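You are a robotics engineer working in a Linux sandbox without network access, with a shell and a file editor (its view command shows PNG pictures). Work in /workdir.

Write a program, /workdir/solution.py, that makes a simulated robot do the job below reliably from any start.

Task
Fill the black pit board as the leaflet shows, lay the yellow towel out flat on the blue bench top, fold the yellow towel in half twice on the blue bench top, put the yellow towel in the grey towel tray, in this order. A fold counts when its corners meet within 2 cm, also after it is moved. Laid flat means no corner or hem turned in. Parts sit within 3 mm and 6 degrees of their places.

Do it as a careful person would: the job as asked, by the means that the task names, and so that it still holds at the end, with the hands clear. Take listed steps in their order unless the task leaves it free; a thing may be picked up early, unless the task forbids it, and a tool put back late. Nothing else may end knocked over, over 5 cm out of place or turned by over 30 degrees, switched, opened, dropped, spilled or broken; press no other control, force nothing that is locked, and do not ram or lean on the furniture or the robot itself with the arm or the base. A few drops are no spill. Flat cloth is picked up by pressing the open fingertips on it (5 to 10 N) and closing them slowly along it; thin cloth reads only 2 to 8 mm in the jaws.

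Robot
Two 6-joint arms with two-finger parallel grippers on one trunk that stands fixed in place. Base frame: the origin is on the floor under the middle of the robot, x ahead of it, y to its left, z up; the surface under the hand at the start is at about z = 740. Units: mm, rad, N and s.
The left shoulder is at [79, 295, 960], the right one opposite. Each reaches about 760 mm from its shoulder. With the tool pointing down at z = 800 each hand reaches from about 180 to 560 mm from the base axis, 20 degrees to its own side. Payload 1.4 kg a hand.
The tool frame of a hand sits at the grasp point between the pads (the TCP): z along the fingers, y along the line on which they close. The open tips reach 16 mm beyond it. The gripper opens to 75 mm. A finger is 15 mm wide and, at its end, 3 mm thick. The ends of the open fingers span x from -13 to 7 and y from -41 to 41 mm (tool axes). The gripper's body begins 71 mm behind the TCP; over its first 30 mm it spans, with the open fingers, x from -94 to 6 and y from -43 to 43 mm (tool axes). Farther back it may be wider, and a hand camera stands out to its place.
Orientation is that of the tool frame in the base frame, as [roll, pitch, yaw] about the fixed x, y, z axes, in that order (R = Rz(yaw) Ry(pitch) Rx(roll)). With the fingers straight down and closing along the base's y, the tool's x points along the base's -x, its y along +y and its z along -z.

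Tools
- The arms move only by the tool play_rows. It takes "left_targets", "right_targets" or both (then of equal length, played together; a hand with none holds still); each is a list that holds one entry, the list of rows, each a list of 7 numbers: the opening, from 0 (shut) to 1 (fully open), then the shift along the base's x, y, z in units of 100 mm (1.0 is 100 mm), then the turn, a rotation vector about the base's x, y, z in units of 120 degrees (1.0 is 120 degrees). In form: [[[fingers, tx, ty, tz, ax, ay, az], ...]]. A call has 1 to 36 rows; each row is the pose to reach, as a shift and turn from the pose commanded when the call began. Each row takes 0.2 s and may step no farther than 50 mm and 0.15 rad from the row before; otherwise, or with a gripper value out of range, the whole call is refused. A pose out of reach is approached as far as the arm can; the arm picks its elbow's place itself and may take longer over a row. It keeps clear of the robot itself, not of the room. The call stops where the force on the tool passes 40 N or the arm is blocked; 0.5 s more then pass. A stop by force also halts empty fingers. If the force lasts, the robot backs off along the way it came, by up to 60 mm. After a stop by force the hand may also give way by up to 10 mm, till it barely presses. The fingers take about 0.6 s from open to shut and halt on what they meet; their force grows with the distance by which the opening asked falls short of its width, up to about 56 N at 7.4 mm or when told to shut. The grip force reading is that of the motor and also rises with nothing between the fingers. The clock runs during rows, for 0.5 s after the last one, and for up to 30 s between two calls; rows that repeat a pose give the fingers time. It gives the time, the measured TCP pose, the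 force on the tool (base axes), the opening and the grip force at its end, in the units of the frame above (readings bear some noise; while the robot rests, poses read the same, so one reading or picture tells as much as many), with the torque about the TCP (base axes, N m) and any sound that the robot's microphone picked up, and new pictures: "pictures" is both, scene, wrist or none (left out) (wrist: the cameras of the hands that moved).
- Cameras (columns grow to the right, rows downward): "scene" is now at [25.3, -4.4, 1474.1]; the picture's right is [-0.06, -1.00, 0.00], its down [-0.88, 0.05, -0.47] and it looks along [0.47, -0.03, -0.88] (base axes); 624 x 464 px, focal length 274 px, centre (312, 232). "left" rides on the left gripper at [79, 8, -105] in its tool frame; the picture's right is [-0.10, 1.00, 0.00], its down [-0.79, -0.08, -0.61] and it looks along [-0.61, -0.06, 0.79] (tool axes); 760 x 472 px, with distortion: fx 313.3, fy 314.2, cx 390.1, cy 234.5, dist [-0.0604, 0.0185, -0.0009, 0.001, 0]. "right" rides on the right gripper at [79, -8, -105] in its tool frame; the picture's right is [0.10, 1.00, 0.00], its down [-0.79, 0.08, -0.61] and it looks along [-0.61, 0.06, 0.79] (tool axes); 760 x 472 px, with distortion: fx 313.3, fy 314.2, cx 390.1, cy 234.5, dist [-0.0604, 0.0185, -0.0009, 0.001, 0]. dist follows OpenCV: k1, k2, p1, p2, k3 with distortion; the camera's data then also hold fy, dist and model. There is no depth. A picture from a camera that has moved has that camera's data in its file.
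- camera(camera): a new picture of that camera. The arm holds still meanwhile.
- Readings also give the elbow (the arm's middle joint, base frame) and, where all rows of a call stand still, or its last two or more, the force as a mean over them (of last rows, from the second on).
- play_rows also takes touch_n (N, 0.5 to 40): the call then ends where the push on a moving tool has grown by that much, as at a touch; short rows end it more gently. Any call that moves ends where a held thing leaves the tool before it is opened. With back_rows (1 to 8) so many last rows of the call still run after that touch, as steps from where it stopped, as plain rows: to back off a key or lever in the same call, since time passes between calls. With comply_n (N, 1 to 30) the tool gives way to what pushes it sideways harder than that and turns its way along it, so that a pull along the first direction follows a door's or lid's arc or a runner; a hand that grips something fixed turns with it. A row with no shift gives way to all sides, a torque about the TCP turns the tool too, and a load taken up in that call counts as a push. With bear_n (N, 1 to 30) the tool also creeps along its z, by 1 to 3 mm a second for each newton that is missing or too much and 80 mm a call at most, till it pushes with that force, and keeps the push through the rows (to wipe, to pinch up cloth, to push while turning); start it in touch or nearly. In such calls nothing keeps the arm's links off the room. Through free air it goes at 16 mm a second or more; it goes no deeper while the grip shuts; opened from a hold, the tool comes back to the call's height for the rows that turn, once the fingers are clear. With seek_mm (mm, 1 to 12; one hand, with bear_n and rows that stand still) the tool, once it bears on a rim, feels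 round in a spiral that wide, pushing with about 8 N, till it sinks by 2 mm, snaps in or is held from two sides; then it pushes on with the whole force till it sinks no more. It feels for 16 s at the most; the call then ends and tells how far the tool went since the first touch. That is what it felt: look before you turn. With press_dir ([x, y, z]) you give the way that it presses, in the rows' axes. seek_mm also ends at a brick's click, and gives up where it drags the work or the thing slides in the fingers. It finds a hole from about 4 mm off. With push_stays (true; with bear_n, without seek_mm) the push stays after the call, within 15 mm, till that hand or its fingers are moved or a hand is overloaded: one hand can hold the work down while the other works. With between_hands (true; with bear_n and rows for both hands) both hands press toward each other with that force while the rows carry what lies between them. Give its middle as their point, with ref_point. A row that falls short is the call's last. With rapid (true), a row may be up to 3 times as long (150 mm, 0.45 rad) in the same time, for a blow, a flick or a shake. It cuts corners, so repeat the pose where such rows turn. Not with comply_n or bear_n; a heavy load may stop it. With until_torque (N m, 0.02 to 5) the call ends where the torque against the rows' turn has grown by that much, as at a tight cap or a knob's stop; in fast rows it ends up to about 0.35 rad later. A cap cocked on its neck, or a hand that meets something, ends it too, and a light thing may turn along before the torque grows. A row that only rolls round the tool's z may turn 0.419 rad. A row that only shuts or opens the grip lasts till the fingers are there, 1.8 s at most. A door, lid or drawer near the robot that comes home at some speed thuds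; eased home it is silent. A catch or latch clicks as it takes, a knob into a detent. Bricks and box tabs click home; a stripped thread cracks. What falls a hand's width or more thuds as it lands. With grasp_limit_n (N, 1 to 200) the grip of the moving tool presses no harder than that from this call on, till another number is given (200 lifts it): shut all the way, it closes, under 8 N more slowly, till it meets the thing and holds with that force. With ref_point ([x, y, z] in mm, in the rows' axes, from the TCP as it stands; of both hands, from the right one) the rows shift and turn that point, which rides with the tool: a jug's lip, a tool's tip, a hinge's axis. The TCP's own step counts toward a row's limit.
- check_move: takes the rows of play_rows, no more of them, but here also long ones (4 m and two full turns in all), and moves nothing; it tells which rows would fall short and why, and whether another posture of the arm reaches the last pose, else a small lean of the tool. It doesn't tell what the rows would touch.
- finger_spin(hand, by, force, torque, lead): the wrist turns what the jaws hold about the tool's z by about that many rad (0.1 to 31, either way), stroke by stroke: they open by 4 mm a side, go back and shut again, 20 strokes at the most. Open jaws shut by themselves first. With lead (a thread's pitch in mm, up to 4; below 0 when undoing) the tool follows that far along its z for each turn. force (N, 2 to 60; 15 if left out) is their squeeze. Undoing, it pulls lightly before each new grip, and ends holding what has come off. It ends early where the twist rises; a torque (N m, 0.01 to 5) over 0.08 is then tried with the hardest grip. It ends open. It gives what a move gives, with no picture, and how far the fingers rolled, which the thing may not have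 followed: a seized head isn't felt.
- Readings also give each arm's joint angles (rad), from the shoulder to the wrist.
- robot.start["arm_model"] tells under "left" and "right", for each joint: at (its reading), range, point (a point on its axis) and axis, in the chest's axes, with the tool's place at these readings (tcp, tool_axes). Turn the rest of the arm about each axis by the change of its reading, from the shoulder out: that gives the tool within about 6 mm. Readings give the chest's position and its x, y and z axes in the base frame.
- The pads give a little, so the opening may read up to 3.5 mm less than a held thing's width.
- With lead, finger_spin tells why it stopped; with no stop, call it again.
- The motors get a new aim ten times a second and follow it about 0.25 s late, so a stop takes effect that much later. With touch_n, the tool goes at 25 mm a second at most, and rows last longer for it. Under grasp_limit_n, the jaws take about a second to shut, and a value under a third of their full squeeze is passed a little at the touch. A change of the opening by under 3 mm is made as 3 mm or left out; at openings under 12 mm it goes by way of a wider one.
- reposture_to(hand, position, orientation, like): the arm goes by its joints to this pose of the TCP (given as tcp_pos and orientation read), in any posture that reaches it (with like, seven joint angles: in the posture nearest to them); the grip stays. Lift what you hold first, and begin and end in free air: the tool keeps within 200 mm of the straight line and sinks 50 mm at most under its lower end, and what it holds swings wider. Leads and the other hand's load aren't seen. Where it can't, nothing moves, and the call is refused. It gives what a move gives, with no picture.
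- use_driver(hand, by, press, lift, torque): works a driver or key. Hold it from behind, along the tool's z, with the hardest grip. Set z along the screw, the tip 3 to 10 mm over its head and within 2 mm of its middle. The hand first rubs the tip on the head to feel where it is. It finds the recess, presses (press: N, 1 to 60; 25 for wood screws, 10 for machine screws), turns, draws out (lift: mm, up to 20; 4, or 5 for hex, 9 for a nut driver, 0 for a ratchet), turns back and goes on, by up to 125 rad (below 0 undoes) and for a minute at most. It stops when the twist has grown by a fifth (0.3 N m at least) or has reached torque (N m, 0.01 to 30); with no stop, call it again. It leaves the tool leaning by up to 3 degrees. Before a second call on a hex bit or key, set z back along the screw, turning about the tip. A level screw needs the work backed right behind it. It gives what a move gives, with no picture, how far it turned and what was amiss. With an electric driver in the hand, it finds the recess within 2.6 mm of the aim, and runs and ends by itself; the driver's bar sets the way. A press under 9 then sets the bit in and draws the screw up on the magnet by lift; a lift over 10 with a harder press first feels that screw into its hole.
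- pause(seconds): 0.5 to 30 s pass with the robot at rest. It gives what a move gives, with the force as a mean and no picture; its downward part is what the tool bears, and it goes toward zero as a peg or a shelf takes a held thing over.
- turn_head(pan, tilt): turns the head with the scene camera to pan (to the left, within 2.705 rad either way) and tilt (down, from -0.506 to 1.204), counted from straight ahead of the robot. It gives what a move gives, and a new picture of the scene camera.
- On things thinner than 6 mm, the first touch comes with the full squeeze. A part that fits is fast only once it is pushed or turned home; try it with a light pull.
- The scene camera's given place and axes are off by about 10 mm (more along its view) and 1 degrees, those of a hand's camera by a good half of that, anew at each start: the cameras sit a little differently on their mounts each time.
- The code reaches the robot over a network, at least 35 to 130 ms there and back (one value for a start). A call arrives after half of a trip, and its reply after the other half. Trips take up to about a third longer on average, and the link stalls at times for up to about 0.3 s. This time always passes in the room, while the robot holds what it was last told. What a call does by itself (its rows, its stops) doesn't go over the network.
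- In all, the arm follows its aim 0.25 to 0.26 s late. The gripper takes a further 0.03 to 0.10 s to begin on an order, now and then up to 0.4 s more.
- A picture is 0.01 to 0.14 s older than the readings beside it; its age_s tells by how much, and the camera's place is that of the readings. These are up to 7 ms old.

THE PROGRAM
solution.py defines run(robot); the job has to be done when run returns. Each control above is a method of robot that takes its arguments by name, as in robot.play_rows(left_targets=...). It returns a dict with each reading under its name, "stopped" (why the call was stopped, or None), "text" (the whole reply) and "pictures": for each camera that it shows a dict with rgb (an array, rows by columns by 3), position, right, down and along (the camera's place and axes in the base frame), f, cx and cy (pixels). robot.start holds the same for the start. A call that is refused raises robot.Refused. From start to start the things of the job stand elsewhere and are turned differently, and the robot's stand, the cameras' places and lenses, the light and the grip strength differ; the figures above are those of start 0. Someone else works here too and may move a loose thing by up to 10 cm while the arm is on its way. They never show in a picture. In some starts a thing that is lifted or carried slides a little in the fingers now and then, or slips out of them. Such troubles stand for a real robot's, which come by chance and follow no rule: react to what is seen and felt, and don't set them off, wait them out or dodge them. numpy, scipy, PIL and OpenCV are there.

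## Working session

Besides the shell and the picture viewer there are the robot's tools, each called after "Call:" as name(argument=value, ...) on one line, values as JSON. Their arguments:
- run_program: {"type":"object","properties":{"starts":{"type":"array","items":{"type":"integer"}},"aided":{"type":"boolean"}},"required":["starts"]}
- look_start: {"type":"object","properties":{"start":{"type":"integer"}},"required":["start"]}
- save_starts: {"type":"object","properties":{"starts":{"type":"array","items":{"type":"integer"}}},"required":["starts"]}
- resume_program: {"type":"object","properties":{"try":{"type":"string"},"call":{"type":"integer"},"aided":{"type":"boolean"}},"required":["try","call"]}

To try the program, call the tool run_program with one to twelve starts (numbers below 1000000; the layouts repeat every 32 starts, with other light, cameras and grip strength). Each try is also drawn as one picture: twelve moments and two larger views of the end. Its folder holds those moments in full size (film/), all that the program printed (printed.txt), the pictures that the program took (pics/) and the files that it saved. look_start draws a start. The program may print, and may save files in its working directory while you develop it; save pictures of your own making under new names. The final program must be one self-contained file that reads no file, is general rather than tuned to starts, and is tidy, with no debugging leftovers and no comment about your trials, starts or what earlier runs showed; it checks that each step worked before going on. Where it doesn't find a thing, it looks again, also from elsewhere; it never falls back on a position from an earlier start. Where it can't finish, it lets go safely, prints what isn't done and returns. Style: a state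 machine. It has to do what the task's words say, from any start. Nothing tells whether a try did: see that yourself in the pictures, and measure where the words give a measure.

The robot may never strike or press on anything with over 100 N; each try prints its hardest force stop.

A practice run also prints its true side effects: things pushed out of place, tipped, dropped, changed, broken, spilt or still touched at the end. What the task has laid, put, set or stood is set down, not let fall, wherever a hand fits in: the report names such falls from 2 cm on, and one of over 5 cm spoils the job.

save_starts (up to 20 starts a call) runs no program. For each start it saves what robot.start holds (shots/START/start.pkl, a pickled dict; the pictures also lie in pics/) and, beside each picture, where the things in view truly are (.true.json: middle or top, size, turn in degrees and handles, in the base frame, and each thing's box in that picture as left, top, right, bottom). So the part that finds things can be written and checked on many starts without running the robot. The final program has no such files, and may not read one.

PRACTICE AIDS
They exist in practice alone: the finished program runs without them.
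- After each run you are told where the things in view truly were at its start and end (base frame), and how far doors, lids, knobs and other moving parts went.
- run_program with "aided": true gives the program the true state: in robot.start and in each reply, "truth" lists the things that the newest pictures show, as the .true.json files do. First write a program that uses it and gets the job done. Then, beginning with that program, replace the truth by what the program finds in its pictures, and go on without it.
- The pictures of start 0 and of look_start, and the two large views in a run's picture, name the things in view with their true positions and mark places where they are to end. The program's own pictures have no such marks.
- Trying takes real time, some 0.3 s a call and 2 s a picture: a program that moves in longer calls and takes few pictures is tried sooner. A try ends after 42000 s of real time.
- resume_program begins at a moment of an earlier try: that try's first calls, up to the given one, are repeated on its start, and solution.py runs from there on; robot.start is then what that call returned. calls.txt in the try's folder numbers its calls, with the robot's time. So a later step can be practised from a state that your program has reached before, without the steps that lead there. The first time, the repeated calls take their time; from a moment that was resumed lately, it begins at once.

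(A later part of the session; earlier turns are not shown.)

```bash
cd /workdir; cat src/75_strokes.py
```

```text
# ---------------------------------------------------------------- strokes: pinching the cloth and carrying it

PINCH_LEANS = (-30, -15, 0, 15, 25, 35, 42)
PINCH_STYLES = np.array(list(itertools.product(range(-20, 21, 10), PINCH_LEANS, [0])))
CARRY_STYLES = np.array(list(itertools.product(range(-60, 61, 12), (*PINCH_LEANS, 52, 65), range(-45, 46, 15))))
WITHDRAWAL = pose([0, 0, -45])

Route = collections.namedtuple("Route", "cost paths")


class Manner(typing.NamedTuple):
    """How to make a stroke. Angles are in degrees."""

    opening: float
    lean: float
    bite: tuple  # the least and the most that the jaws may read with the right layers between them
    release: float  # the opening for letting go
    sight: float = 50  # how far round the fingers the hand's camera checks the rim
    skew: float = 0  # how far the hand may be turned off its heading for the pinch
    twist: float = 0  # and later on; with none, it also keeps its lean and takes the stops' rolls
    swept: float = 0  # for a scoop: the opening at the second stop, to which one finger sweeps along the bench
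    rolls: tuple = ()  # and the hand's roll at these two stops


def tips_at(point, heading, lean, roll=0.0):
    """The tool pose that has the foremost edge of the fingertips at a point."""
    turn = rz(heading) @ rx(roll) @ ry(math.pi - lean)
    return pose(point, turn) @ pose([-6.5 * np.clip(lean / rad(15), -0.85, 1), 0, -16.2])


def tips_of(arm):
    return apply(arm.T, [0, 0, 16.2])


def scoop(edge, outward, manner):
    """The first two stops for taking an edge: one finger pins the cloth, the other sweeps it up from outside."""

    def half_span(opening, roll):
        return opening / 2 * (UP * math.sin(roll) - outward * math.cos(roll))

    jaws = list(zip((manner.opening, manner.swept), np.radians(manner.rolls)))
    pin = edge + 8 * outward + UP + 2 * half_span(*jaws[0])
    return [Stop(pin - half_span(opening, roll), bearing(outward) - math.pi / 2, -roll) for opening, roll in jaws]


def cheapest(routes):
    return min(filter(None, routes), key=lambda route: route[0], default=None)


class Ground:
    """A map of how far each spot of the bench top lies from things, from the edges and from the head's blind zone."""

    CELL, LOW = 3.0, np.array([100.0, -900.0])

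    def __init__(self, scene, things):
        x, y = np.mgrid[0:300, 0:600] * self.CELL + self.LOW[:, None, None]
        low, high = scene.bounds()
        free = ((x > max(low[0] - 6, 180)) & (x < high[0]) & (y > low[1]) & (y < high[1])).astype(np.uint8)
        for solids, T in things:
            cells = self.cells(apply(T, np.vstack([solid.points for solid in solids])))
            cv2.fillConvexPoly(free, cv2.convexHull(cells[:, ::-1].astype(np.int32)), 0)
        self.map = self.CELL * (cv2.distanceTransform(free, cv2.DIST_L2, 5) - cv2.distanceTransform(1 - free, cv2.DIST_L2, 5))

    def cells(self, points):
        return np.clip(((points[..., :2] - self.LOW) / self.CELL).round().astype(int), 0, [299, 599])

    def room(self, middles, turn, length, width):
        """The least clearance round rectangles whose length lies along a direction."""
        share = np.linspace(-0.5, 0.5, 16)
        rim = np.array([(s * length, e * width, 0) for a in share for b in (-0.5, 0.5) for s, e in ((a, b), (b, a))])
        cells = self.cells(np.asarray(middles)[..., None, :] + rim @ rz(turn).T)
        return self.map[cells[..., 0], cells[..., 1]].min(-1)


class Stroker:
    """Finds hand poses for the stops of a stroke, and makes the stroke."""

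    def __init__(self, mover):
        self.mover, self.rig, self.scene, self.arms = mover, mover.rig, mover.scene, mover.arms
        self.pinching = {}

    def route(self, arm, stops, manner, mate=None, but=()):
        """The cheapest Route of an arm through some stops, clear of the other arm's balls at each; or None."""
        clearance = self.mover.room(arm, self.scene.heap, *but, other=False)

        def pose_at(k, style):
            point, heading, roll = stops[k]
            roll *= math.copysign(1, 90 - style[0])
            return tips_at(point, heading + rad(style[0]), rad(style[1]), roll + rad(style[2]))

        def awkwardness(k, style):
            T, width = pose_at(k, style), manner.release if k else manner.opening
            poses = [T] + [shifted(T, UP * 45)] * (k == 0) + [T @ WITHDRAWAL] * (k == len(stops) - 1)
            cost = max(strain(arm, P) for P in poses)
            if cost == math.inf:
                return cost
            apart = gap_between(arm.balls(T, width), mate[k]) if mate else math.inf
            cost += crowding(min(apart, *(clearance(P, width, True) for P in poses)) - 5)
            return cost / 3 if k else cost

        def steady(side):
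            def whole(choice):
                if any(strain(arm, pose_at(k, choice[1])) == math.inf for k in range(len(stops))):
                    return math.inf
                return sum(awkwardness(k, choice[1]) for k in range(len(stops)))

            best = least_costly([(0.03 * abs(lean - manner.lean), (side, lean, 0)) for lean in PINCH_LEANS], whole)
            return best and (best[0], [best[1]] * len(stops))

        def adapting(side):
            styles = PINCH_STYLES[abs(PINCH_STYLES[:, 0]) <= manner.skew]
            twists = CARRY_STYLES[abs(CARRY_STYLES[:, 0]) <= manner.twist]
            choices, steps = zip(abs(styles - [0, manner.lean, 0]) @ [0.05, 0.03, 0], styles + [side, 0, 0]), []
            while len(steps) < len(stops):
                steps.append(least_costly(choices, lambda choice: awkwardness(len(steps), choice[1])))
                if not steps[-1]:
                    return None
                styles = twists + [steps[0][1][0], 0, 0]
                changes = (norm(styles - steps[-1][1], axis=1) / 70) ** 2
                choices = zip(changes + abs(twists) @ [0.1 / manner.twist, 0, 0.002], styles)
            return sum(step[0] for step in steps), [step[1] for step in steps]

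        best = cheapest(map(adapting if manner.twist else steady, (0, 180)))
        return best and Route(best[0], {arm: [pose_at(k, style) for k, style in enumerate(best[1])]})

    def plan(self, strokes, manner, but=()):
        """The Route for one or two arms, each with some alternative lists of stops; or None."""
        cost, paths, mate = 0.0, {}, None
        for arm, alternatives in strokes.items():
            route = cheapest(self.route(arm, stops, manner, mate, but) for stops in alternatives)
            if not route:
                return None
            cost, paths = cost + route.cost, paths | route.paths
            mate = [arm.balls(T, manner.opening) for T in paths[arm]]
        return Route(cost, paths)

    def best_plan(self, choices, manner, but=()):
        """The Route for the best of some (cost, strokes) choices, or None."""
        best = None
        for cost, strokes in sorted(choices, key=lambda choice: choice[0]):
            route = (not best or cost < best.cost) and self.plan(strokes, manner, but)
            best = cheapest([best, route and Route(cost + route.cost, route.paths)])
        return best

    def displacement(self, arm, point, reach):
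        """How far the towel's rim round a point lies from where the head saw it, by the hand's picture; or None."""
        view, slack, cell = self.rig.hand_view(arm), 10, 2.5
        plan = Plan(view, point - reach, point + reach, BENCH + 4, cell)
        free = unhidden(view, view.things + gripper(self.mover.other(arm).T, self.mover.other(arm).width))
        valid = ((plan.of(free) > 0.5) & plan.seen).astype(np.float32)
        seen = plan.of(yellow(view).astype(np.float32)) > 0.5
        expected = np.zeros(np.array(valid.shape) + 2 * slack, np.float32)
        cells = (self.scene.towel.rim[:, :2] - plan.low) / cell + slack
        cv2.fillPoly(expected, [(cells[:, ::-1] * 16).round().astype(np.int32)], 1, shift=4)
        wrong = cv2.matchTemplate(expected, valid * (1 - 2 * seen).astype(np.float32), cv2.TM_CCORR) + (valid * seen).sum()
        shifts = -cell * (np.moveaxis(np.indices(wrong.shape), 0, 2) - slack)
        k = np.unravel_index((wrong + 0.1 * (shifts**2).sum(2)).argmin(), wrong.shape)
        return np.r_[shifts[k], 0], wrong[k] / (valid.sum() + 100)

    def approach(self, goals, manner):
        """Bring the open fingertips to just over their places, and see that the towel still lies there."""
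        for k, (arm, T) in enumerate(goals.items()):
            arm.opening = manner.opening
            self.mover.travel(arm, shifted(T, UP * 45), margin=18, but=(self.scene.heap,), alone=k == 0)
        for arm, T in goals.items():
            shift, mismatch = self.displacement(arm, T[:3, 3], manner.sight)
            if norm(shift) > 20 or mismatch > 0.25:
                raise Trouble("the towel is not where it was seen")
        for height in (20, 11):
            self.rig.settle({arm: shifted(T, UP * height) for arm, T in goals.items()}, tries=1)

    def sweep_shut(self, arm, start, end, manner):
        """Close the jaws on the bench with one fingertip keeping its place."""
        lag = arm.true(arm.aim)[:3, 3] - start[:3, 3]
        rows = [arm.reading_at(shifted(T, lag)) for T in line(start, end, 7)]
        widths = np.linspace(manner.opening, manner.swept, 8)[1:]
        self.rig.send({arm: rows}, {arm: widths}, bear_n=5, press_dir=[0, 0, -1])
        arm.opening = manner.swept

    def pinch(self, paths, manner):
        """Pinch the towel at the start of each path and raise it a little; gives the rest of the paths."""
        self.approach({arm: path[0] for arm, path in paths.items()}, manner)
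        self.pinching = paths
        self.rig.press(paths, 5, 5)
        for arm, path in paths.items() if manner.swept else ():
            self.sweep_shut(arm, *path[:2], manner)
        self.rig.grip({arm: 0 for arm in paths}, 1 if manner.swept else 2, bear_n=5, press_dir=[0, 0, -1])
        self.rig.lift(paths, 35)
        if not all(manner.bite[0] < arm.width < manner.bite[1] for arm in paths):
            self.release(manner.opening)
            raise Trouble("a pinch has not taken the layers it should")
        return {arm: path[2 if manner.swept else 1 :] for arm, path in paths.items()}

    def carry(self, paths, speed=0.4, rest=0):
        """Follow paths in step, by straight lines."""
        lines = {arm: [T for A, B in zip([arm.T] + path, path) for T in line(A, B, 4)] for arm, path in paths.items()}
        if self.rig.play(lines, speed, rest, trust=0.7) or any(arm.width < 1.5 for arm in paths):
            raise Trouble("the towel has slipped or caught on something")

    def stroke(self, route, manner):
        """Make a stroke that has to end at just the right place."""
        if not route:
            raise Trouble("the towel is out of reach")
        paths = self.pinch(route.paths, manner)
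        self.carry(paths)
        self.rig.settle({arm: path[-1] for arm, path in paths.items()}, tries=1, speed=0.3)
        self.release(manner.release)

    def set_down(self):
        """End a stroke that went wrong: at its end if the cloth has slipped, else back where it began."""
        if self.pinching:
            passed = max(np.argmin([strides(arm.T, T) for T in path]) for arm, path in self.pinching.items())
            way = 1 if any(arm.width < 1.5 for arm in self.pinching) else -1
            paths = {arm: [shifted(T, UP * 10) for T in path[passed::way]] for arm, path in self.pinching.items()}
            try:
                self.rig.play(paths, 0.4, trust=1.0)
            finally:
                self.release(40)

    def release(self, opening):
        """Open the jaws and draw the fingers out of the cloth."""
        arms, self.pinching = self.pinching, {}
        self.rig.grip({arm: opening for arm in arms}, 2)
        paths = {}
        for arm in arms:
            free = within_reach(arm, arm.T, shifted(arm.T @ WITHDRAWAL, UP * 5))
            paths[arm] = line(arm.T, free, 4) + line(free, within_reach(arm, free, shifted(free, UP * 40)), 4)
        self.rig.play(paths, 0.3, trust=1.0)
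```

```bash
cd /workdir; cat src/80_towel.py
```

```text
# ---------------------------------------------------------------- handling the towel

CORNER = Manner(opening=36, lean=30, bite=(1.5, 6.8), release=36, skew=20, twist=60)
RIM = CORNER._replace(bite=(1.5, 11))
MIDLINE = Manner(opening=40, lean=20, bite=(1.5, 6.8), release=24, sight=180, twist=6)
END = Manner(opening=44, lean=25, bite=(5.8, 12), release=26, swept=8, rolls=(9, 9))
STACK = Manner(opening=56, lean=15, bite=(6.5, 20), release=34, swept=16, rolls=(15, 32))
WALL = Manner(opening=36, lean=10, bite=(0.8, 8), release=24, twist=6)

# Paths of the fingertips, as (distance still to go, height), on which hanging cloth is drawn out without tucking under.
SHEET_LAYING = ((340, 298), (290, 272), (200, 200), (90, 95), (25, 32), (0, 14))
STRIP_LAYING = ((225, 165), (175, 143), (130, 128), (85, 98), (45, 55), (20, 20), (0, 14))
STACK_LAYING = ((125, 175), (92, 139), (42, 99), (8, 54), (0, 28))

Place = collections.namedtuple("Place", "cost middle turn")


def square(middle, turn, side=SHEET):
    """A square's corners, anticlockwise from the near left one."""
    return middle + side / 2 * np.array([[-1, 1, 0], [-1, -1, 0], [1, -1, 0], [1, 1, 0]]) @ rz(turn).T


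def is_flat(towel):
    sides = norm(sides_of(towel.quad()), axis=1)
    return towel.area > 0.955 * SHEET**2 and towel.flaw() < 12 and abs(sides - SHEET).max() < 18


def is_strip(towel):
    sides = norm(sides_of(towel.quad()), axis=1) - np.array([1, 0.5, 1, 0.5]) * SHEET
    return 0.48 < towel.area / SHEET**2 < 0.535 and towel.flaw() < 13 and abs(sides).max() < 16


def is_stack(towel):
    sides = norm(sides_of(towel.quad()), axis=1)
    return 0.245 < towel.area / SHEET**2 < 0.3 and towel.flaw() < 14 and 135 < sides.min() < sides.max() < 172


def lies_in(tray, towel):
    return (abs(apply(inv(tray.T), towel.rim)[:, :2]) < [122, 117]).all()


class Folder:
    """Plans the two folds and the way into the tray.

    The first fold leaves a strip with its open side towards the robot. The second carries one end of the strip over
    to the other: to the left for the way 1, to the right for -1. The stack is then taken by that open side, where
    the jaws keep its four layers from shifting.
    """

    def __init__(self, stroker):
        self.stroker, self.scene, self.arms = stroker, stroker.scene, stroker.arms

    def first_fold(self, sheet, setback, way):
        """The Route for lifting the sheet by its midline and laying it down, its hems so far behind the near one."""
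        strokes, share = {}, 24 / SHEET
        for hand, (near, far) in (("left", (0, 3)), ("right", (1, 2))):
            start, end = ((1 - share) * sheet[k] + share * sheet[k ^ 1] for k in (near, far))
            ahead = unit(end - start)
            middle, goal = (start + end) / 2 - (11 + 2 * way * SIDE[hand]) * ahead, start + (setback + 131) * ahead
            points = [middle + s * ahead + UP * z for s, z in ((0, 0), (-45, 95), (-90, 165))]
            points += [goal - s * ahead + UP * z for s, z in STRIP_LAYING]
            strokes[self.arms[hand]] = [[Stop(point + UP * 2, bearing(ahead) + math.pi / 2) for point in points]]
        return self.stroker.plan(strokes, MIDLINE)

    def second_fold(self, strip, way):
        """The Route for carrying one end of the strip over onto the other."""
        lead, other = ((strip[1] + strip[2]) / 2, (strip[0] + strip[3]) / 2)[::way]
        along = unit(other - lead)
        stops = scoop(lead, -along, END)
        start, goal = at_height(stops[1].point, BENCH), other - 43 * along + 4 * unit(strip[0] - strip[3])
        for angle in np.radians([35, 70, 110, 145, 180]):
            point = start + (goal - start) * (1 - math.cos(angle)) / 2 + UP * (7 + 100 * math.sin(angle) + 4.5 * angle)
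            stops.append(Stop(point, stops[0].heading, min(rad(55), 0.4 * angle)))
        return cheapest(self.stroker.plan({arm: [stops]}, END) for arm in self.arms.values())

    def stowing(self, stack, way):
        """The Route for lifting the stack by its open side, near its corners, and laying it into the tray."""
        corner, nose = stack[:2][::way]
        outward = unit(np.cross(sides_of(stack)[0], UP))
        taking = scoop(corner + 57 * unit(nose - corner), outward, STACK)
        start, choices = at_height(taking[1].point, BENCH), []
        taking += [Stop(start - s * outward + UP * z, taking[0].heading, rad(-42)) for s, z in ((0, 75), (45, 140))]
        middle, turn = self.scene.tray.spot()
        for quarter, askew, roll in itertools.product((-1, 0, 1), (0, -15, 15), (50, 63, 38)):
            swing = wrap(turn - bearing(outward), math.pi / 2) + quarter * math.pi / 2 + rad(askew)
            goal, heading = middle + rz(swing) @ (start - stack.mean(0)), taking[0].heading + swing
            laying = [Stop(goal - s * rz(swing) @ outward + UP * z, heading, rad(-roll)) for s, z in STACK_LAYING]
            halfway = at_height((taking[-1].point + laying[0].point) / 2, BENCH + 185)
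            stops = taking + [Stop(halfway, heading - swing / 2, rad(-roll))] + laying
            choices += [(abs(swing) + abs(askew) / 30 + abs(roll - 50) / 25, {arm: [stops]}) for arm in self.arms.values()]
        return self.stroker.best_plan(choices, STACK)

    def finishing(self, strip, way):
        """What the second fold and the way into the tray cost together."""
        fold, middle = self.second_fold(strip, way), (strip + strip[[1, 0, 3, 2]]) / 2
        kept = np.array([1, 0, 0, 1])[:, None] == (way > 0)
        stow = fold and self.stowing(np.where(kept, strip, middle), way)
        return fold.cost + stow.cost if stow else math.inf

    def scheme(self, sheet):
        """The best (cost, setback, way) for folding a sheet that lies flat, or None."""
        ahead, choices = unit(sheet[3] + sheet[2] - sheet[1] - sheet[0]), []
        for setback, way in itertools.product((0, 37, 74, 111, 148), (-1, 1)):
            hems = (sheet[0] + sheet[1]) / 2 + setback * ahead
            choices.append((abs(hems[0] - 330) / 80 + 0.3 * (way > 0), setback, way))

        def effort(choice):
            _, setback, way = choice
            later = self.finishing(sheet[[0, 1, 1, 0]] + np.outer([0, 0, 150, 150], ahead) + setback * ahead, way)
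            first = later < math.inf and self.first_fold(sheet, setback, way)
            return (first.cost + later) / 3 if first else math.inf

        return least_costly(choices, effort)


class Spreader:
    """Makes room for the towel and lays it out flat."""

    def __init__(self, folder):
        self.folder, self.stroker, self.scene, self.arms = folder, folder.stroker, folder.scene, folder.arms
        self.mover, self.rig = self.stroker.mover, self.stroker.rig

    def places(self):
        """Places with room for the spread towel, the best first."""
        ground, found, distinct = Ground(self.scene, self.scene.things(self.scene.heap)), [], []
        middles = np.array([[x, y, BENCH] for x in range(345, 500, 10) for y in range(-250, 251, 10)], float)
        for turn in np.radians(range(-30, 31, 10)):
            room = ground.room(middles, turn, SHEET, SHEET)
            runway = ground.room(middles + 50 * level(turn), turn, SHEET, SHEET)
            costs = abs(middles - [400, 0, BENCH]) @ [0.01, 0.006, 0] + abs(turn) * 2
            costs += np.maximum(0, 35 - room) / 10 + np.maximum(0, 10 - runway) / 40
            found += [Place(cost, middle, turn) for cost, middle in zip(costs[room > 14], middles[room > 14])]
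        for place in sorted(found, key=lambda place: place.cost):
            unlike = (norm(place.middle - other.middle) + 100 * abs(place.turn - other.turn) for other in distinct)
            if len(distinct) < 6 and all(difference > 35 for difference in unlike):
                distinct.append(place)
        return distinct

    def choose_place(self):
        """The best place from which the arms can also fold the towel and put it away, or None."""
        best = least_costly(self.places(), lambda place: (self.folder.scheme(square(*place[1:])) or [math.inf])[0] / 2)
        return best and Place(*best)

    def make_room(self):
        """The best place for the spread towel, and the shift by which the tray has to make way for that."""
        tray, choices = self.scene.tray, []
        home, others = tray.T, Ground(self.scene, self.scene.things(tray))
        try:
            for shift in [np.array([x, y, 0.0]) for x in (0, 30, 60, -60, -120) for y in range(0, -121, -30)]:
                tray.T = shifted(home, shift)
                if not shift.any() or others.room(*tray.spot(), 226, 216) > 0:
                    effort = 2.5 * shift.any() + abs(shift) @ [0.02, 0.008, 0]
                    choices += [(place.cost + effort, shift) for place in self.places()[:1]]
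            for _, shift in sorted(choices, key=lambda choice: choice[0]):
                tray.T = home
                if not shift.any() or self.tray_slide(shift):
                    tray.T = shifted(home, shift)
                    place = self.choose_place()
                    if place:
                        return place, shift
        finally:
            tray.T = home
        raise Trouble("there is no room to spread the towel")

    def tray_slide(self, shift):
        """The Route for sliding the tray by one of its walls, or None."""
        (middle, turn), choices = self.scene.tray.spot(), []
        for k, half in enumerate((111.5, 106.5, 111.5, 106.5)):
            outward = turn + k * math.pi / 2
            point = middle + half * level(outward) + UP * 9
            stops = [Stop(point + share * shift, outward + math.pi / 2) for share in (0, 0.5, 1)]
            choices += [(0, {arm: [stops]}) for arm in self.arms.values()]
        return self.stroker.best_plan(choices, WALL, (self.scene.tray,))

    def slide_tray(self, shift):
        """Take the tray by a wall and slide it over the bench."""
        route = self.tray_slide(shift)
        if not route:
            raise Trouble("the tray is out of reach")
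        ((arm, path),) = route.paths.items()
        arm.opening = WALL.opening
        self.mover.travel(arm, shifted(path[0], UP * 45), margin=20)
        for height in (22, 6, 0):
            self.rig.settle({arm: shifted(path[0], UP * height)}, tries=1, speed=0.3)
        self.stroker.pinching = route.paths
        self.rig.grip({arm: 0})
        if arm.width > WALL.bite[0]:
            self.rig.straight({arm: shifted(arm.true(arm.aim), shift)}, 0.25, rest=1)
        self.stroker.release(WALL.release)

    def spreading(self, left, right, place):
        """The Route for taking two tips of the rim, letting the towel hang and drawing it out on its place."""
        towel = self.scene.towel
        points = [towel.rim[k] + 20 * towel.inward(k) + UP * 2 for k in (left, right)]
        start, chord = np.mean(points, axis=0), points[1] - points[0]
        swing, taut = wrap(place.turn - math.pi / 2 - bearing(chord)), SHEET / 2 - 20
        near = place.middle - (SHEET / 2 - 20) * level(place.turn)
        laying = [near + back * level(place.turn) + UP * z for back, z in SHEET_LAYING]
        half = min(norm(chord) / 2, taut)
        keys = [(start + UP * 110, 0, half)]
        keys += [(at_height((start + laying[0]) / 2, BENCH + 230), swing / 2, (half + taut) / 2 - 8)]
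        keys += [(middle, swing, taut) for middle in laying]
        strokes = {}
        for hand, k in (("left", left), ("right", right)):
            across = SIDE[hand] * -unit(chord)
            strokes[self.arms[hand]] = [
                [hold] + [Stop(m + h * rz(a) @ across, hold.heading + a) for m, a, h in keys] for hold in towel.holds(k)
            ]
        route = abs(swing) < rad(125) and self.stroker.plan(strokes, CORNER)
        return route and Route(route.cost + abs(swing), route.paths)

    def spread(self, place):
        """Lay the towel out by two corners of a hem; tells whether any were within reach."""
        hems = self.scene.towel.hems()
        for doubt, a, b in hems[:4]:
            route = doubt < hems[0][0] + 1.5 and cheapest(self.spreading(*ends, place) for ends in ((a, b), (b, a)))
            if route:
                paths = self.stroker.pinch(route.paths, CORNER)
                self.stroker.carry({arm: path[:3] for arm, path in paths.items()}, 0.6, rest=2)
                self.stroker.carry({arm: path[3:] for arm, path in paths.items()}, 0.5)
                self.stroker.release(CORNER.release)
                return True
        return False

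    def drag(self, pulls):
        """Pull the towel in the best of some ways, each given as (cost, index on the rim, point to pull it to)."""
        towel, choices = self.scene.towel, []
        for cost, k, goal in pulls:
            strokes, pull = [], unit(goal - towel.rim[k])
            swing = np.clip(wrap(bearing(-pull) - bearing(towel.inward(k))), -1, 1) * (towel.depth(goal) < 0)
            for hold in towel.holds(k):
                points = [hold.point + UP * 45, (hold.point + goal) / 2 + UP * 55, goal - 35 * pull + UP * 22, goal + UP * 14]
                strokes.append([hold] + [Stop(p, hold.heading + s * swing) for p, s in zip(points, (0, 0.6, 1, 1))])
            choices += [(cost, {arm: strokes}) for arm in self.arms.values()]
        route = self.stroker.best_plan(choices, RIM)
        if not route:
            raise Trouble("the towel is out of reach")
        self.stroker.carry(self.stroker.pinch(route.paths, RIM), 0.5)
        self.stroker.release(RIM.release)

    def uncover(self, part, attempt):
        """Turn the towel's rim back from a part; if the part has not been seen, from each side in turn."""
        towel = self.scene.towel
        if not towel:
            raise Trouble(f"the {part.name} is nowhere to be seen")
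        spot = towel.middle + 150 * level(attempt * rad(170)) if part.T is None else part.spot()[0]
        aside = 70 * unit(towel.middle - spot) + UP * 22
        distances = norm(towel.rim - spot, axis=1)
        self.drag([(distances[k] / 12, k, towel.rim[k] + aside) for k in np.argsort(distances)[:80:4]])

    def draw_near(self, place):
        """Pull the towel by a hem's nearer end to the near side of its place."""
        towel = self.scene.towel
        ends = [min(hem[1:], key=lambda k: towel.rim[k, 0]) for hem in towel.hems()[:1]]
        tips = [(norm(towel.rim[k] - place.middle + [150, 0, 0]) / 50 + 8 * (k not in ends), k) for k in towel.tips()]
        goals = [((70 - y) / 80, place.middle + rz(place.turn) @ [-115, y, 0]) for y in (70, 30, -10)]
        self.drag([(cost + surcharge, k, goal) for (cost, k), (surcharge, goal) in itertools.product(tips, goals)])
```

```bash
cd /workdir; cat src/47_towel_sight.py src/90_job.py
```

```text
# ---------------------------------------------------------------- seeing the towel

SHEET = 296.0
PACE = 2.0

Stop = collections.namedtuple("Stop", "point heading roll", defaults=(0.0,))


def yellow(view):
    """How much each pixel looks like the towel, from 0 to 1."""
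    red, blue = view.tones[..., 1], view.tones[..., 2]
    return np.clip((-blue - 0.15) / 0.5, 0, 1) * (red > -0.15) * (red < 0.2 - 0.3 * blue)


def area(polygon):
    return cv2.contourArea(polygon[:, :2].astype(np.float32))


class Patch:
    """The rim of the towel as a picture shows it: evenly spaced points, with the cloth to their left."""

    def __init__(self, ring):
        ring = ring[:: 1 if cv2.contourArea(ring[:, :2].astype(np.float32), True) > 0 else -1]
        ring = gaussian_filter1d(ring, 1.5, axis=0, mode="wrap")
        run = np.r_[0, np.cumsum(norm(np.roll(ring, -1, 0) - ring, axis=1))]
        s = np.arange(0, run[-1], PACE)
        self.rim = np.c_[np.interp(s, run[:-1], ring[:, 0]), np.interp(s, run[:-1], ring[:, 1]), np.full(len(s), BENCH)]
        self.area = area(self.rim)
        moments = cv2.moments(self.rim[:, :2].astype(np.float32))
        self.middle = np.array([moments["m10"] / moments["m00"], moments["m01"] / moments["m00"], BENCH])

    @staticmethod
    def seen(view, low, high, z=BENCH + 4, cell=1.5):
        """The largest yellow patch within a rectangle, or None."""
        plan = Plan(view, low, high, z, cell)
        mask = ((plan.of(yellow(view).astype(np.float32)) > 0.5) & plan.seen).astype(np.uint8)
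        mask = cv2.morphologyEx(mask, cv2.MORPH_OPEN, np.ones((3, 3)))
        rings = cv2.findContours(mask, cv2.RETR_EXTERNAL, cv2.CHAIN_APPROX_NONE)[0]
        ring = max((plan.points[ring[:, 0, 1], ring[:, 0, 0]] for ring in rings), key=area, default=None)
        return Patch(ring) if ring is not None and area(ring) > 2500 else None

    def depth(self, point):
        """How far a point lies inside the rim."""
        return cv2.pointPolygonTest(self.rim[:, :2].astype(np.float32), (float(point[0]), float(point[1])), True)

    def turns(self, near, far):
        """How far the rim turns to the left at each point, judged by the stretches from near to far on both sides."""
        near, far = int(near / PACE), int(far / PACE)
        before = np.roll(self.rim, near, 0) - np.roll(self.rim, far, 0)
        after = np.roll(self.rim, -far, 0) - np.roll(self.rim, -near, 0)
        return np.arctan2(np.cross(before, after)[:, 2], (before * after).sum(1))

    def tips(self):
        """The indices of the rim's pointed places."""
        turns = self.turns(0, 16)
        return np.flatnonzero((turns == maximum_filter1d(turns, 15, mode="wrap")) & (turns > rad(40)))

    def inward(self, k):
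        """The direction from a pointed place into the cloth."""
        return unit(self.rim[(k + 15) % len(self.rim)] + self.rim[k - 15] - 2 * self.rim[k])

    def holds(self, k):
        """The two Stops for pinching a pointed place: across the hem on either side of it."""
        stops = []
        for way in (1, -1):
            near, at, far = (self.rim[(k + way * steps) % len(self.rim)] for steps in (3, 8, 16))
            along = unit(far - near)
            stops.append(Stop(at + 11 * way * np.cross(UP, along) + UP * 2, bearing(along)))
        return stops

    def hems(self):
        """Stretches of the rim that may be a whole hem, as (doubt, first index, last index), the likeliest first."""
        sharp, bends, choices = self.turns(0, 12), self.turns(0, 22), []
        for a, b in itertools.permutations(self.tips(), 2):
            stretch = np.arange(a, a + (b - a) % len(self.rim)) % len(self.rim)
            length, chord = len(stretch) * PACE, self.rim[b] - self.rim[a]
            if 120 < norm(chord) < SHEET + 15 and length < 1.5 * SHEET:
                doubt = abs(length - SHEET + 12) / 30 + (length - norm(chord)) / 60
                doubt += 6 * (bends[stretch[12:-12]] ** 2).mean() + 4 * np.maximum(0, rad(75) - sharp[[a, b]]).sum()
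                choices.append((doubt + 1.5 * (1 - unit(chord) @ level(rad(-45))), a, b))
        return sorted(choices)

    def quad(self):
        """The corners, anticlockwise from the near left one, at which four straight sides fitted to the rim meet."""
        box = np.c_[cv2.boxPoints(cv2.minAreaRect(self.rim[:, :2].astype(np.float32))), np.full(4, BENCH)]
        box = np.array(sorted(box, key=lambda corner: bearing(corner - self.middle)))
        along, across = side_offsets(self.rim, box)
        lines = []
        for k in range(4):
            own = (abs(across).argmin(0) == k) & (abs(along[k] - 0.5) < 0.44)
            points = self.rim[own] if own.sum() > 4 else box[[k, (k + 1) % 4]]
            dx, dy, x, y = cv2.fitLine(points[:, :2].astype(np.float32), cv2.DIST_L2, 0, 0.01, 0.01).ravel()
            lines.append(np.cross([x, y, 1], [x + dx, y + dy, 1]))
        meets = np.cross(np.roll(lines, 1, 0), lines)
        corners = np.c_[meets[:, :2] / meets[:, 2:], np.full(4, BENCH)]
        return np.roll(corners, -unit(sides_of(corners))[:, 1].argmin(), 0)

    def flaw(self):
        """How far the rim and its four straight sides lie apart at the most."""
        corners = self.quad()
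        return max(abs(side_offsets(self.rim, corners)[1].min(0)).max(), *(-self.depth(c) for c in corners))


def sides_of(corners):
    return np.roll(corners, -1, 0) - corners


def side_offsets(points, corners):
    """For each side of a polygon and each point: its share of the way along that side, and how far it lies inside."""
    sides, reach = sides_of(corners)[:, None], points - corners[:, None]
    return (reach * sides).sum(2) / (sides**2).sum(2), np.cross(unit(sides), reach)[..., 2]
# ---------------------------------------------------------------- the job as a state machine

SETBACKS_ALLOWED = 16
LAYINGS_ALLOWED = 14
UNCOVERINGS_ALLOWED = 5
MISHAPS = (Trouble, ArithmeticError, LookupError, ValueError, cv2.error)


class Job:
    """Each state does one step and gives the state that follows; the next one begins by checking that step."""

    def __init__(self, robot):
        self.rig, self.scene = Rig(robot), Scene()
        self.mover = Mover(self.rig, self.scene)
        self.handler, self.stroker = Handler(self.mover), Stroker(self.mover)
        self.folder = Folder(self.stroker)
        self.spreader = Spreader(self.folder)
        self.arms = self.rig.arms
        self.stage = self.get_ready
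        self.setbacks = self.uncoverings = self.layings = self.folds = 0
        self.part = self.tray_home = self.way = None
        self.stowed = False

    def run(self):
        state = self.stage
        while state:
            try:
                state = state()
            except MISHAPS as mishap:
                print(f"Setback: {mishap}.")
                self.setbacks += 1
                state = self.recover if self.setbacks <= SETBACKS_ALLOWED else self.give_up

    def must_find(self, view, thing):
        fit = self.scene.find(view, thing, least=0.5)
        if not fit:
            raise Trouble(f"the {thing.name} is not to be seen")
        return fit.T

    def survey(self):
        """Look at all things from the head."""
        self.mover.park()
        scene, view = self.scene, self.rig.head_view()
        if scene.board.T is None:
            scene.board.T = self.must_find(view, scene.board)
        else:
            seen = scene.find(view, scene.board, scene.board.spot()[0], least=0.5)
            if seen and norm(seen.T[:2, 3] - scene.board.T[:2, 3]) > 10:
                scene.board.T = seen.T
        scene.find_leaflet(view)
        scene.find_towel(view)
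        scene.tray.T = self.must_find(view, scene.tray)
        scene.glimpse(view, [part for part in scene.parts if part.seat is None])

    def align_head(self):
        """Correct the head camera's pose by the bench top and the robot's deck."""
        self.rig.head_error = np.eye(4)
        view = self.rig.head_view()
        self.rig.head_error = inv(view.T) @ self.scene.find_bench(view)

    def get_ready(self):
        self.mover.park()
        self.rig.call("turn_head", pan=0.04 * self.setbacks * (-1) ** self.setbacks, tilt=1.05)
        for arm in self.arms.values():
            find_mount(self.rig, arm)
        self.scene.board.T = None
        self.align_head()
        self.survey()
        return self.calibrate_arms

    def calibrate_arms(self):
        for hand in ("right", "left"):
            arm = self.arms[hand]
            calibrate(arm, board_sightings(self.mover, arm), self.scene.board)
            self.mover.travel(arm, parked(hand), rest=0)
        self.stage = self.find_part
        return self.stage

    def find_part(self):
        self.part = next((part for part in self.scene.parts if part.seat is None), None)
        if not self.part:
            return self.check_board
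        found = self.handler.locate(self.part, self.handler.picker(self.part))
        if (not found or self.scene.covers(self.part)) and self.uncoverings < UNCOVERINGS_ALLOWED:
            return self.uncover_part
        return self.seat_part if found else self.give_up

    def uncover_part(self):
        self.uncoverings += 1
        self.spreader.uncover(self.part, self.uncoverings)
        self.survey()
        return self.find_part

    def seat_part(self):
        self.handler.seat(self.handler.fetch(self.part))
        return self.find_part

    def check_board(self):
        for part in self.handler.astray(self.scene.seated()):
            part.seat = part.T = None
        if len(self.scene.seated()) < len(self.scene.parts):
            self.stage = self.find_part
            raise Trouble("a part is not in its place")
        self.stage = self.finish if self.stowed else self.see_towel
        return self.stage

    def see_towel(self):
        """Check the last step by the towel's shape, and choose the next."""
        self.survey()
        towel = self.scene.towel
        if not towel:
            raise Trouble("the towel is not to be seen")
        if self.folds == 2 and is_stack(towel):
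            return self.put_tray_back if lies_in(self.scene.tray, towel) else self.stow
        if self.folds == 1 and is_strip(towel):
            return self.fold_again
        self.folds = 0
        return self.fold if is_flat(towel) and self.folder.scheme(towel.quad()) else self.lay_out

    def lay_out(self):
        self.layings += 1
        if self.layings > LAYINGS_ALLOWED:
            return self.give_up
        place, shift = self.spreader.make_room()
        if shift.any():
            self.tray_home = self.scene.tray.spot()[0] if self.tray_home is None else self.tray_home
            self.spreader.slide_tray(shift)
        elif not self.spreader.spread(place):
            self.spreader.draw_near(place)
        return self.see_towel

    def fold(self):
        sheet = self.scene.towel.quad()
        _, setback, self.way = self.folder.scheme(sheet)
        self.stroker.stroke(self.folder.first_fold(sheet, setback, self.way), MIDLINE)
        self.folds = 1
        return self.see_towel

    def fold_again(self):
        strip = self.scene.towel.quad()
        costs = {way: self.folder.finishing(strip, way) + 2 * (way != self.way) for way in (1, -1)}
        self.way = min(costs, key=costs.get)
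        self.folds = 1 if costs[self.way] < math.inf else 0
        self.stroker.stroke(self.folds and self.folder.second_fold(strip, self.way), END)
        self.folds = 2
        return self.see_towel

    def stow(self):
        route = self.folder.stowing(self.scene.towel.quad(), self.way)
        self.folds = 2 if route else 0
        self.stroker.stroke(route, STACK)
        return self.see_towel

    def put_tray_back(self):
        shift = np.zeros(3) if self.tray_home is None else self.tray_home - self.scene.tray.spot()[0]
        if norm(shift) > 20:
            self.spreader.slide_tray(shift)
            return self.see_towel
        self.stowed = True
        return self.check_board

    def finish(self):
        self.mover.park()
        print("The board is filled, and the folded towel lies in the tray.")

    def recover(self):
        """Put down what the hands hold, look at everything anew and take up the stage again."""
        self.free_hands()
        if self.stage not in (self.get_ready, self.see_towel):
            self.survey()
        return self.stage

    def free_hands(self):
        self.stroker.set_down()
        for arm in self.arms.values():
            if arm.held and arm.width < arm.held.width - 5:
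                arm.held = None
        holding = [arm for arm in self.arms.values() if arm.held]
        if len(holding) == 2:
            self.rig.grip({holding[0]: holding[0].held.width + 2 * PLAY}, grasp_limit_n=200)
            holding.pop(0).held = None
        for arm in holding:
            self.handler.put_aside(arm)
        self.rig.grip({arm: 50 for arm in self.arms.values()}, grasp_limit_n=200)

    def give_up(self):
        """Let go safely and tell what is left."""
        for step in (self.free_hands, self.mover.park):
            try:
                step()
            except MISHAPS as mishap:
                print(f"Could not get clear: {mishap}.")
        undone = [f"the {part.name} is not on the board" for part in self.scene.parts if part.seat is None]
        undone += ["the towel is not folded twice"] * (self.folds < 2)
        undone += ["the towel is not in the tray, or the tray is not back in its place"] * (not self.stowed)
        print(f"Not done: {'; '.join(undone or ['the last check'])}.")


def run(robot):
    Job(robot).run()
```

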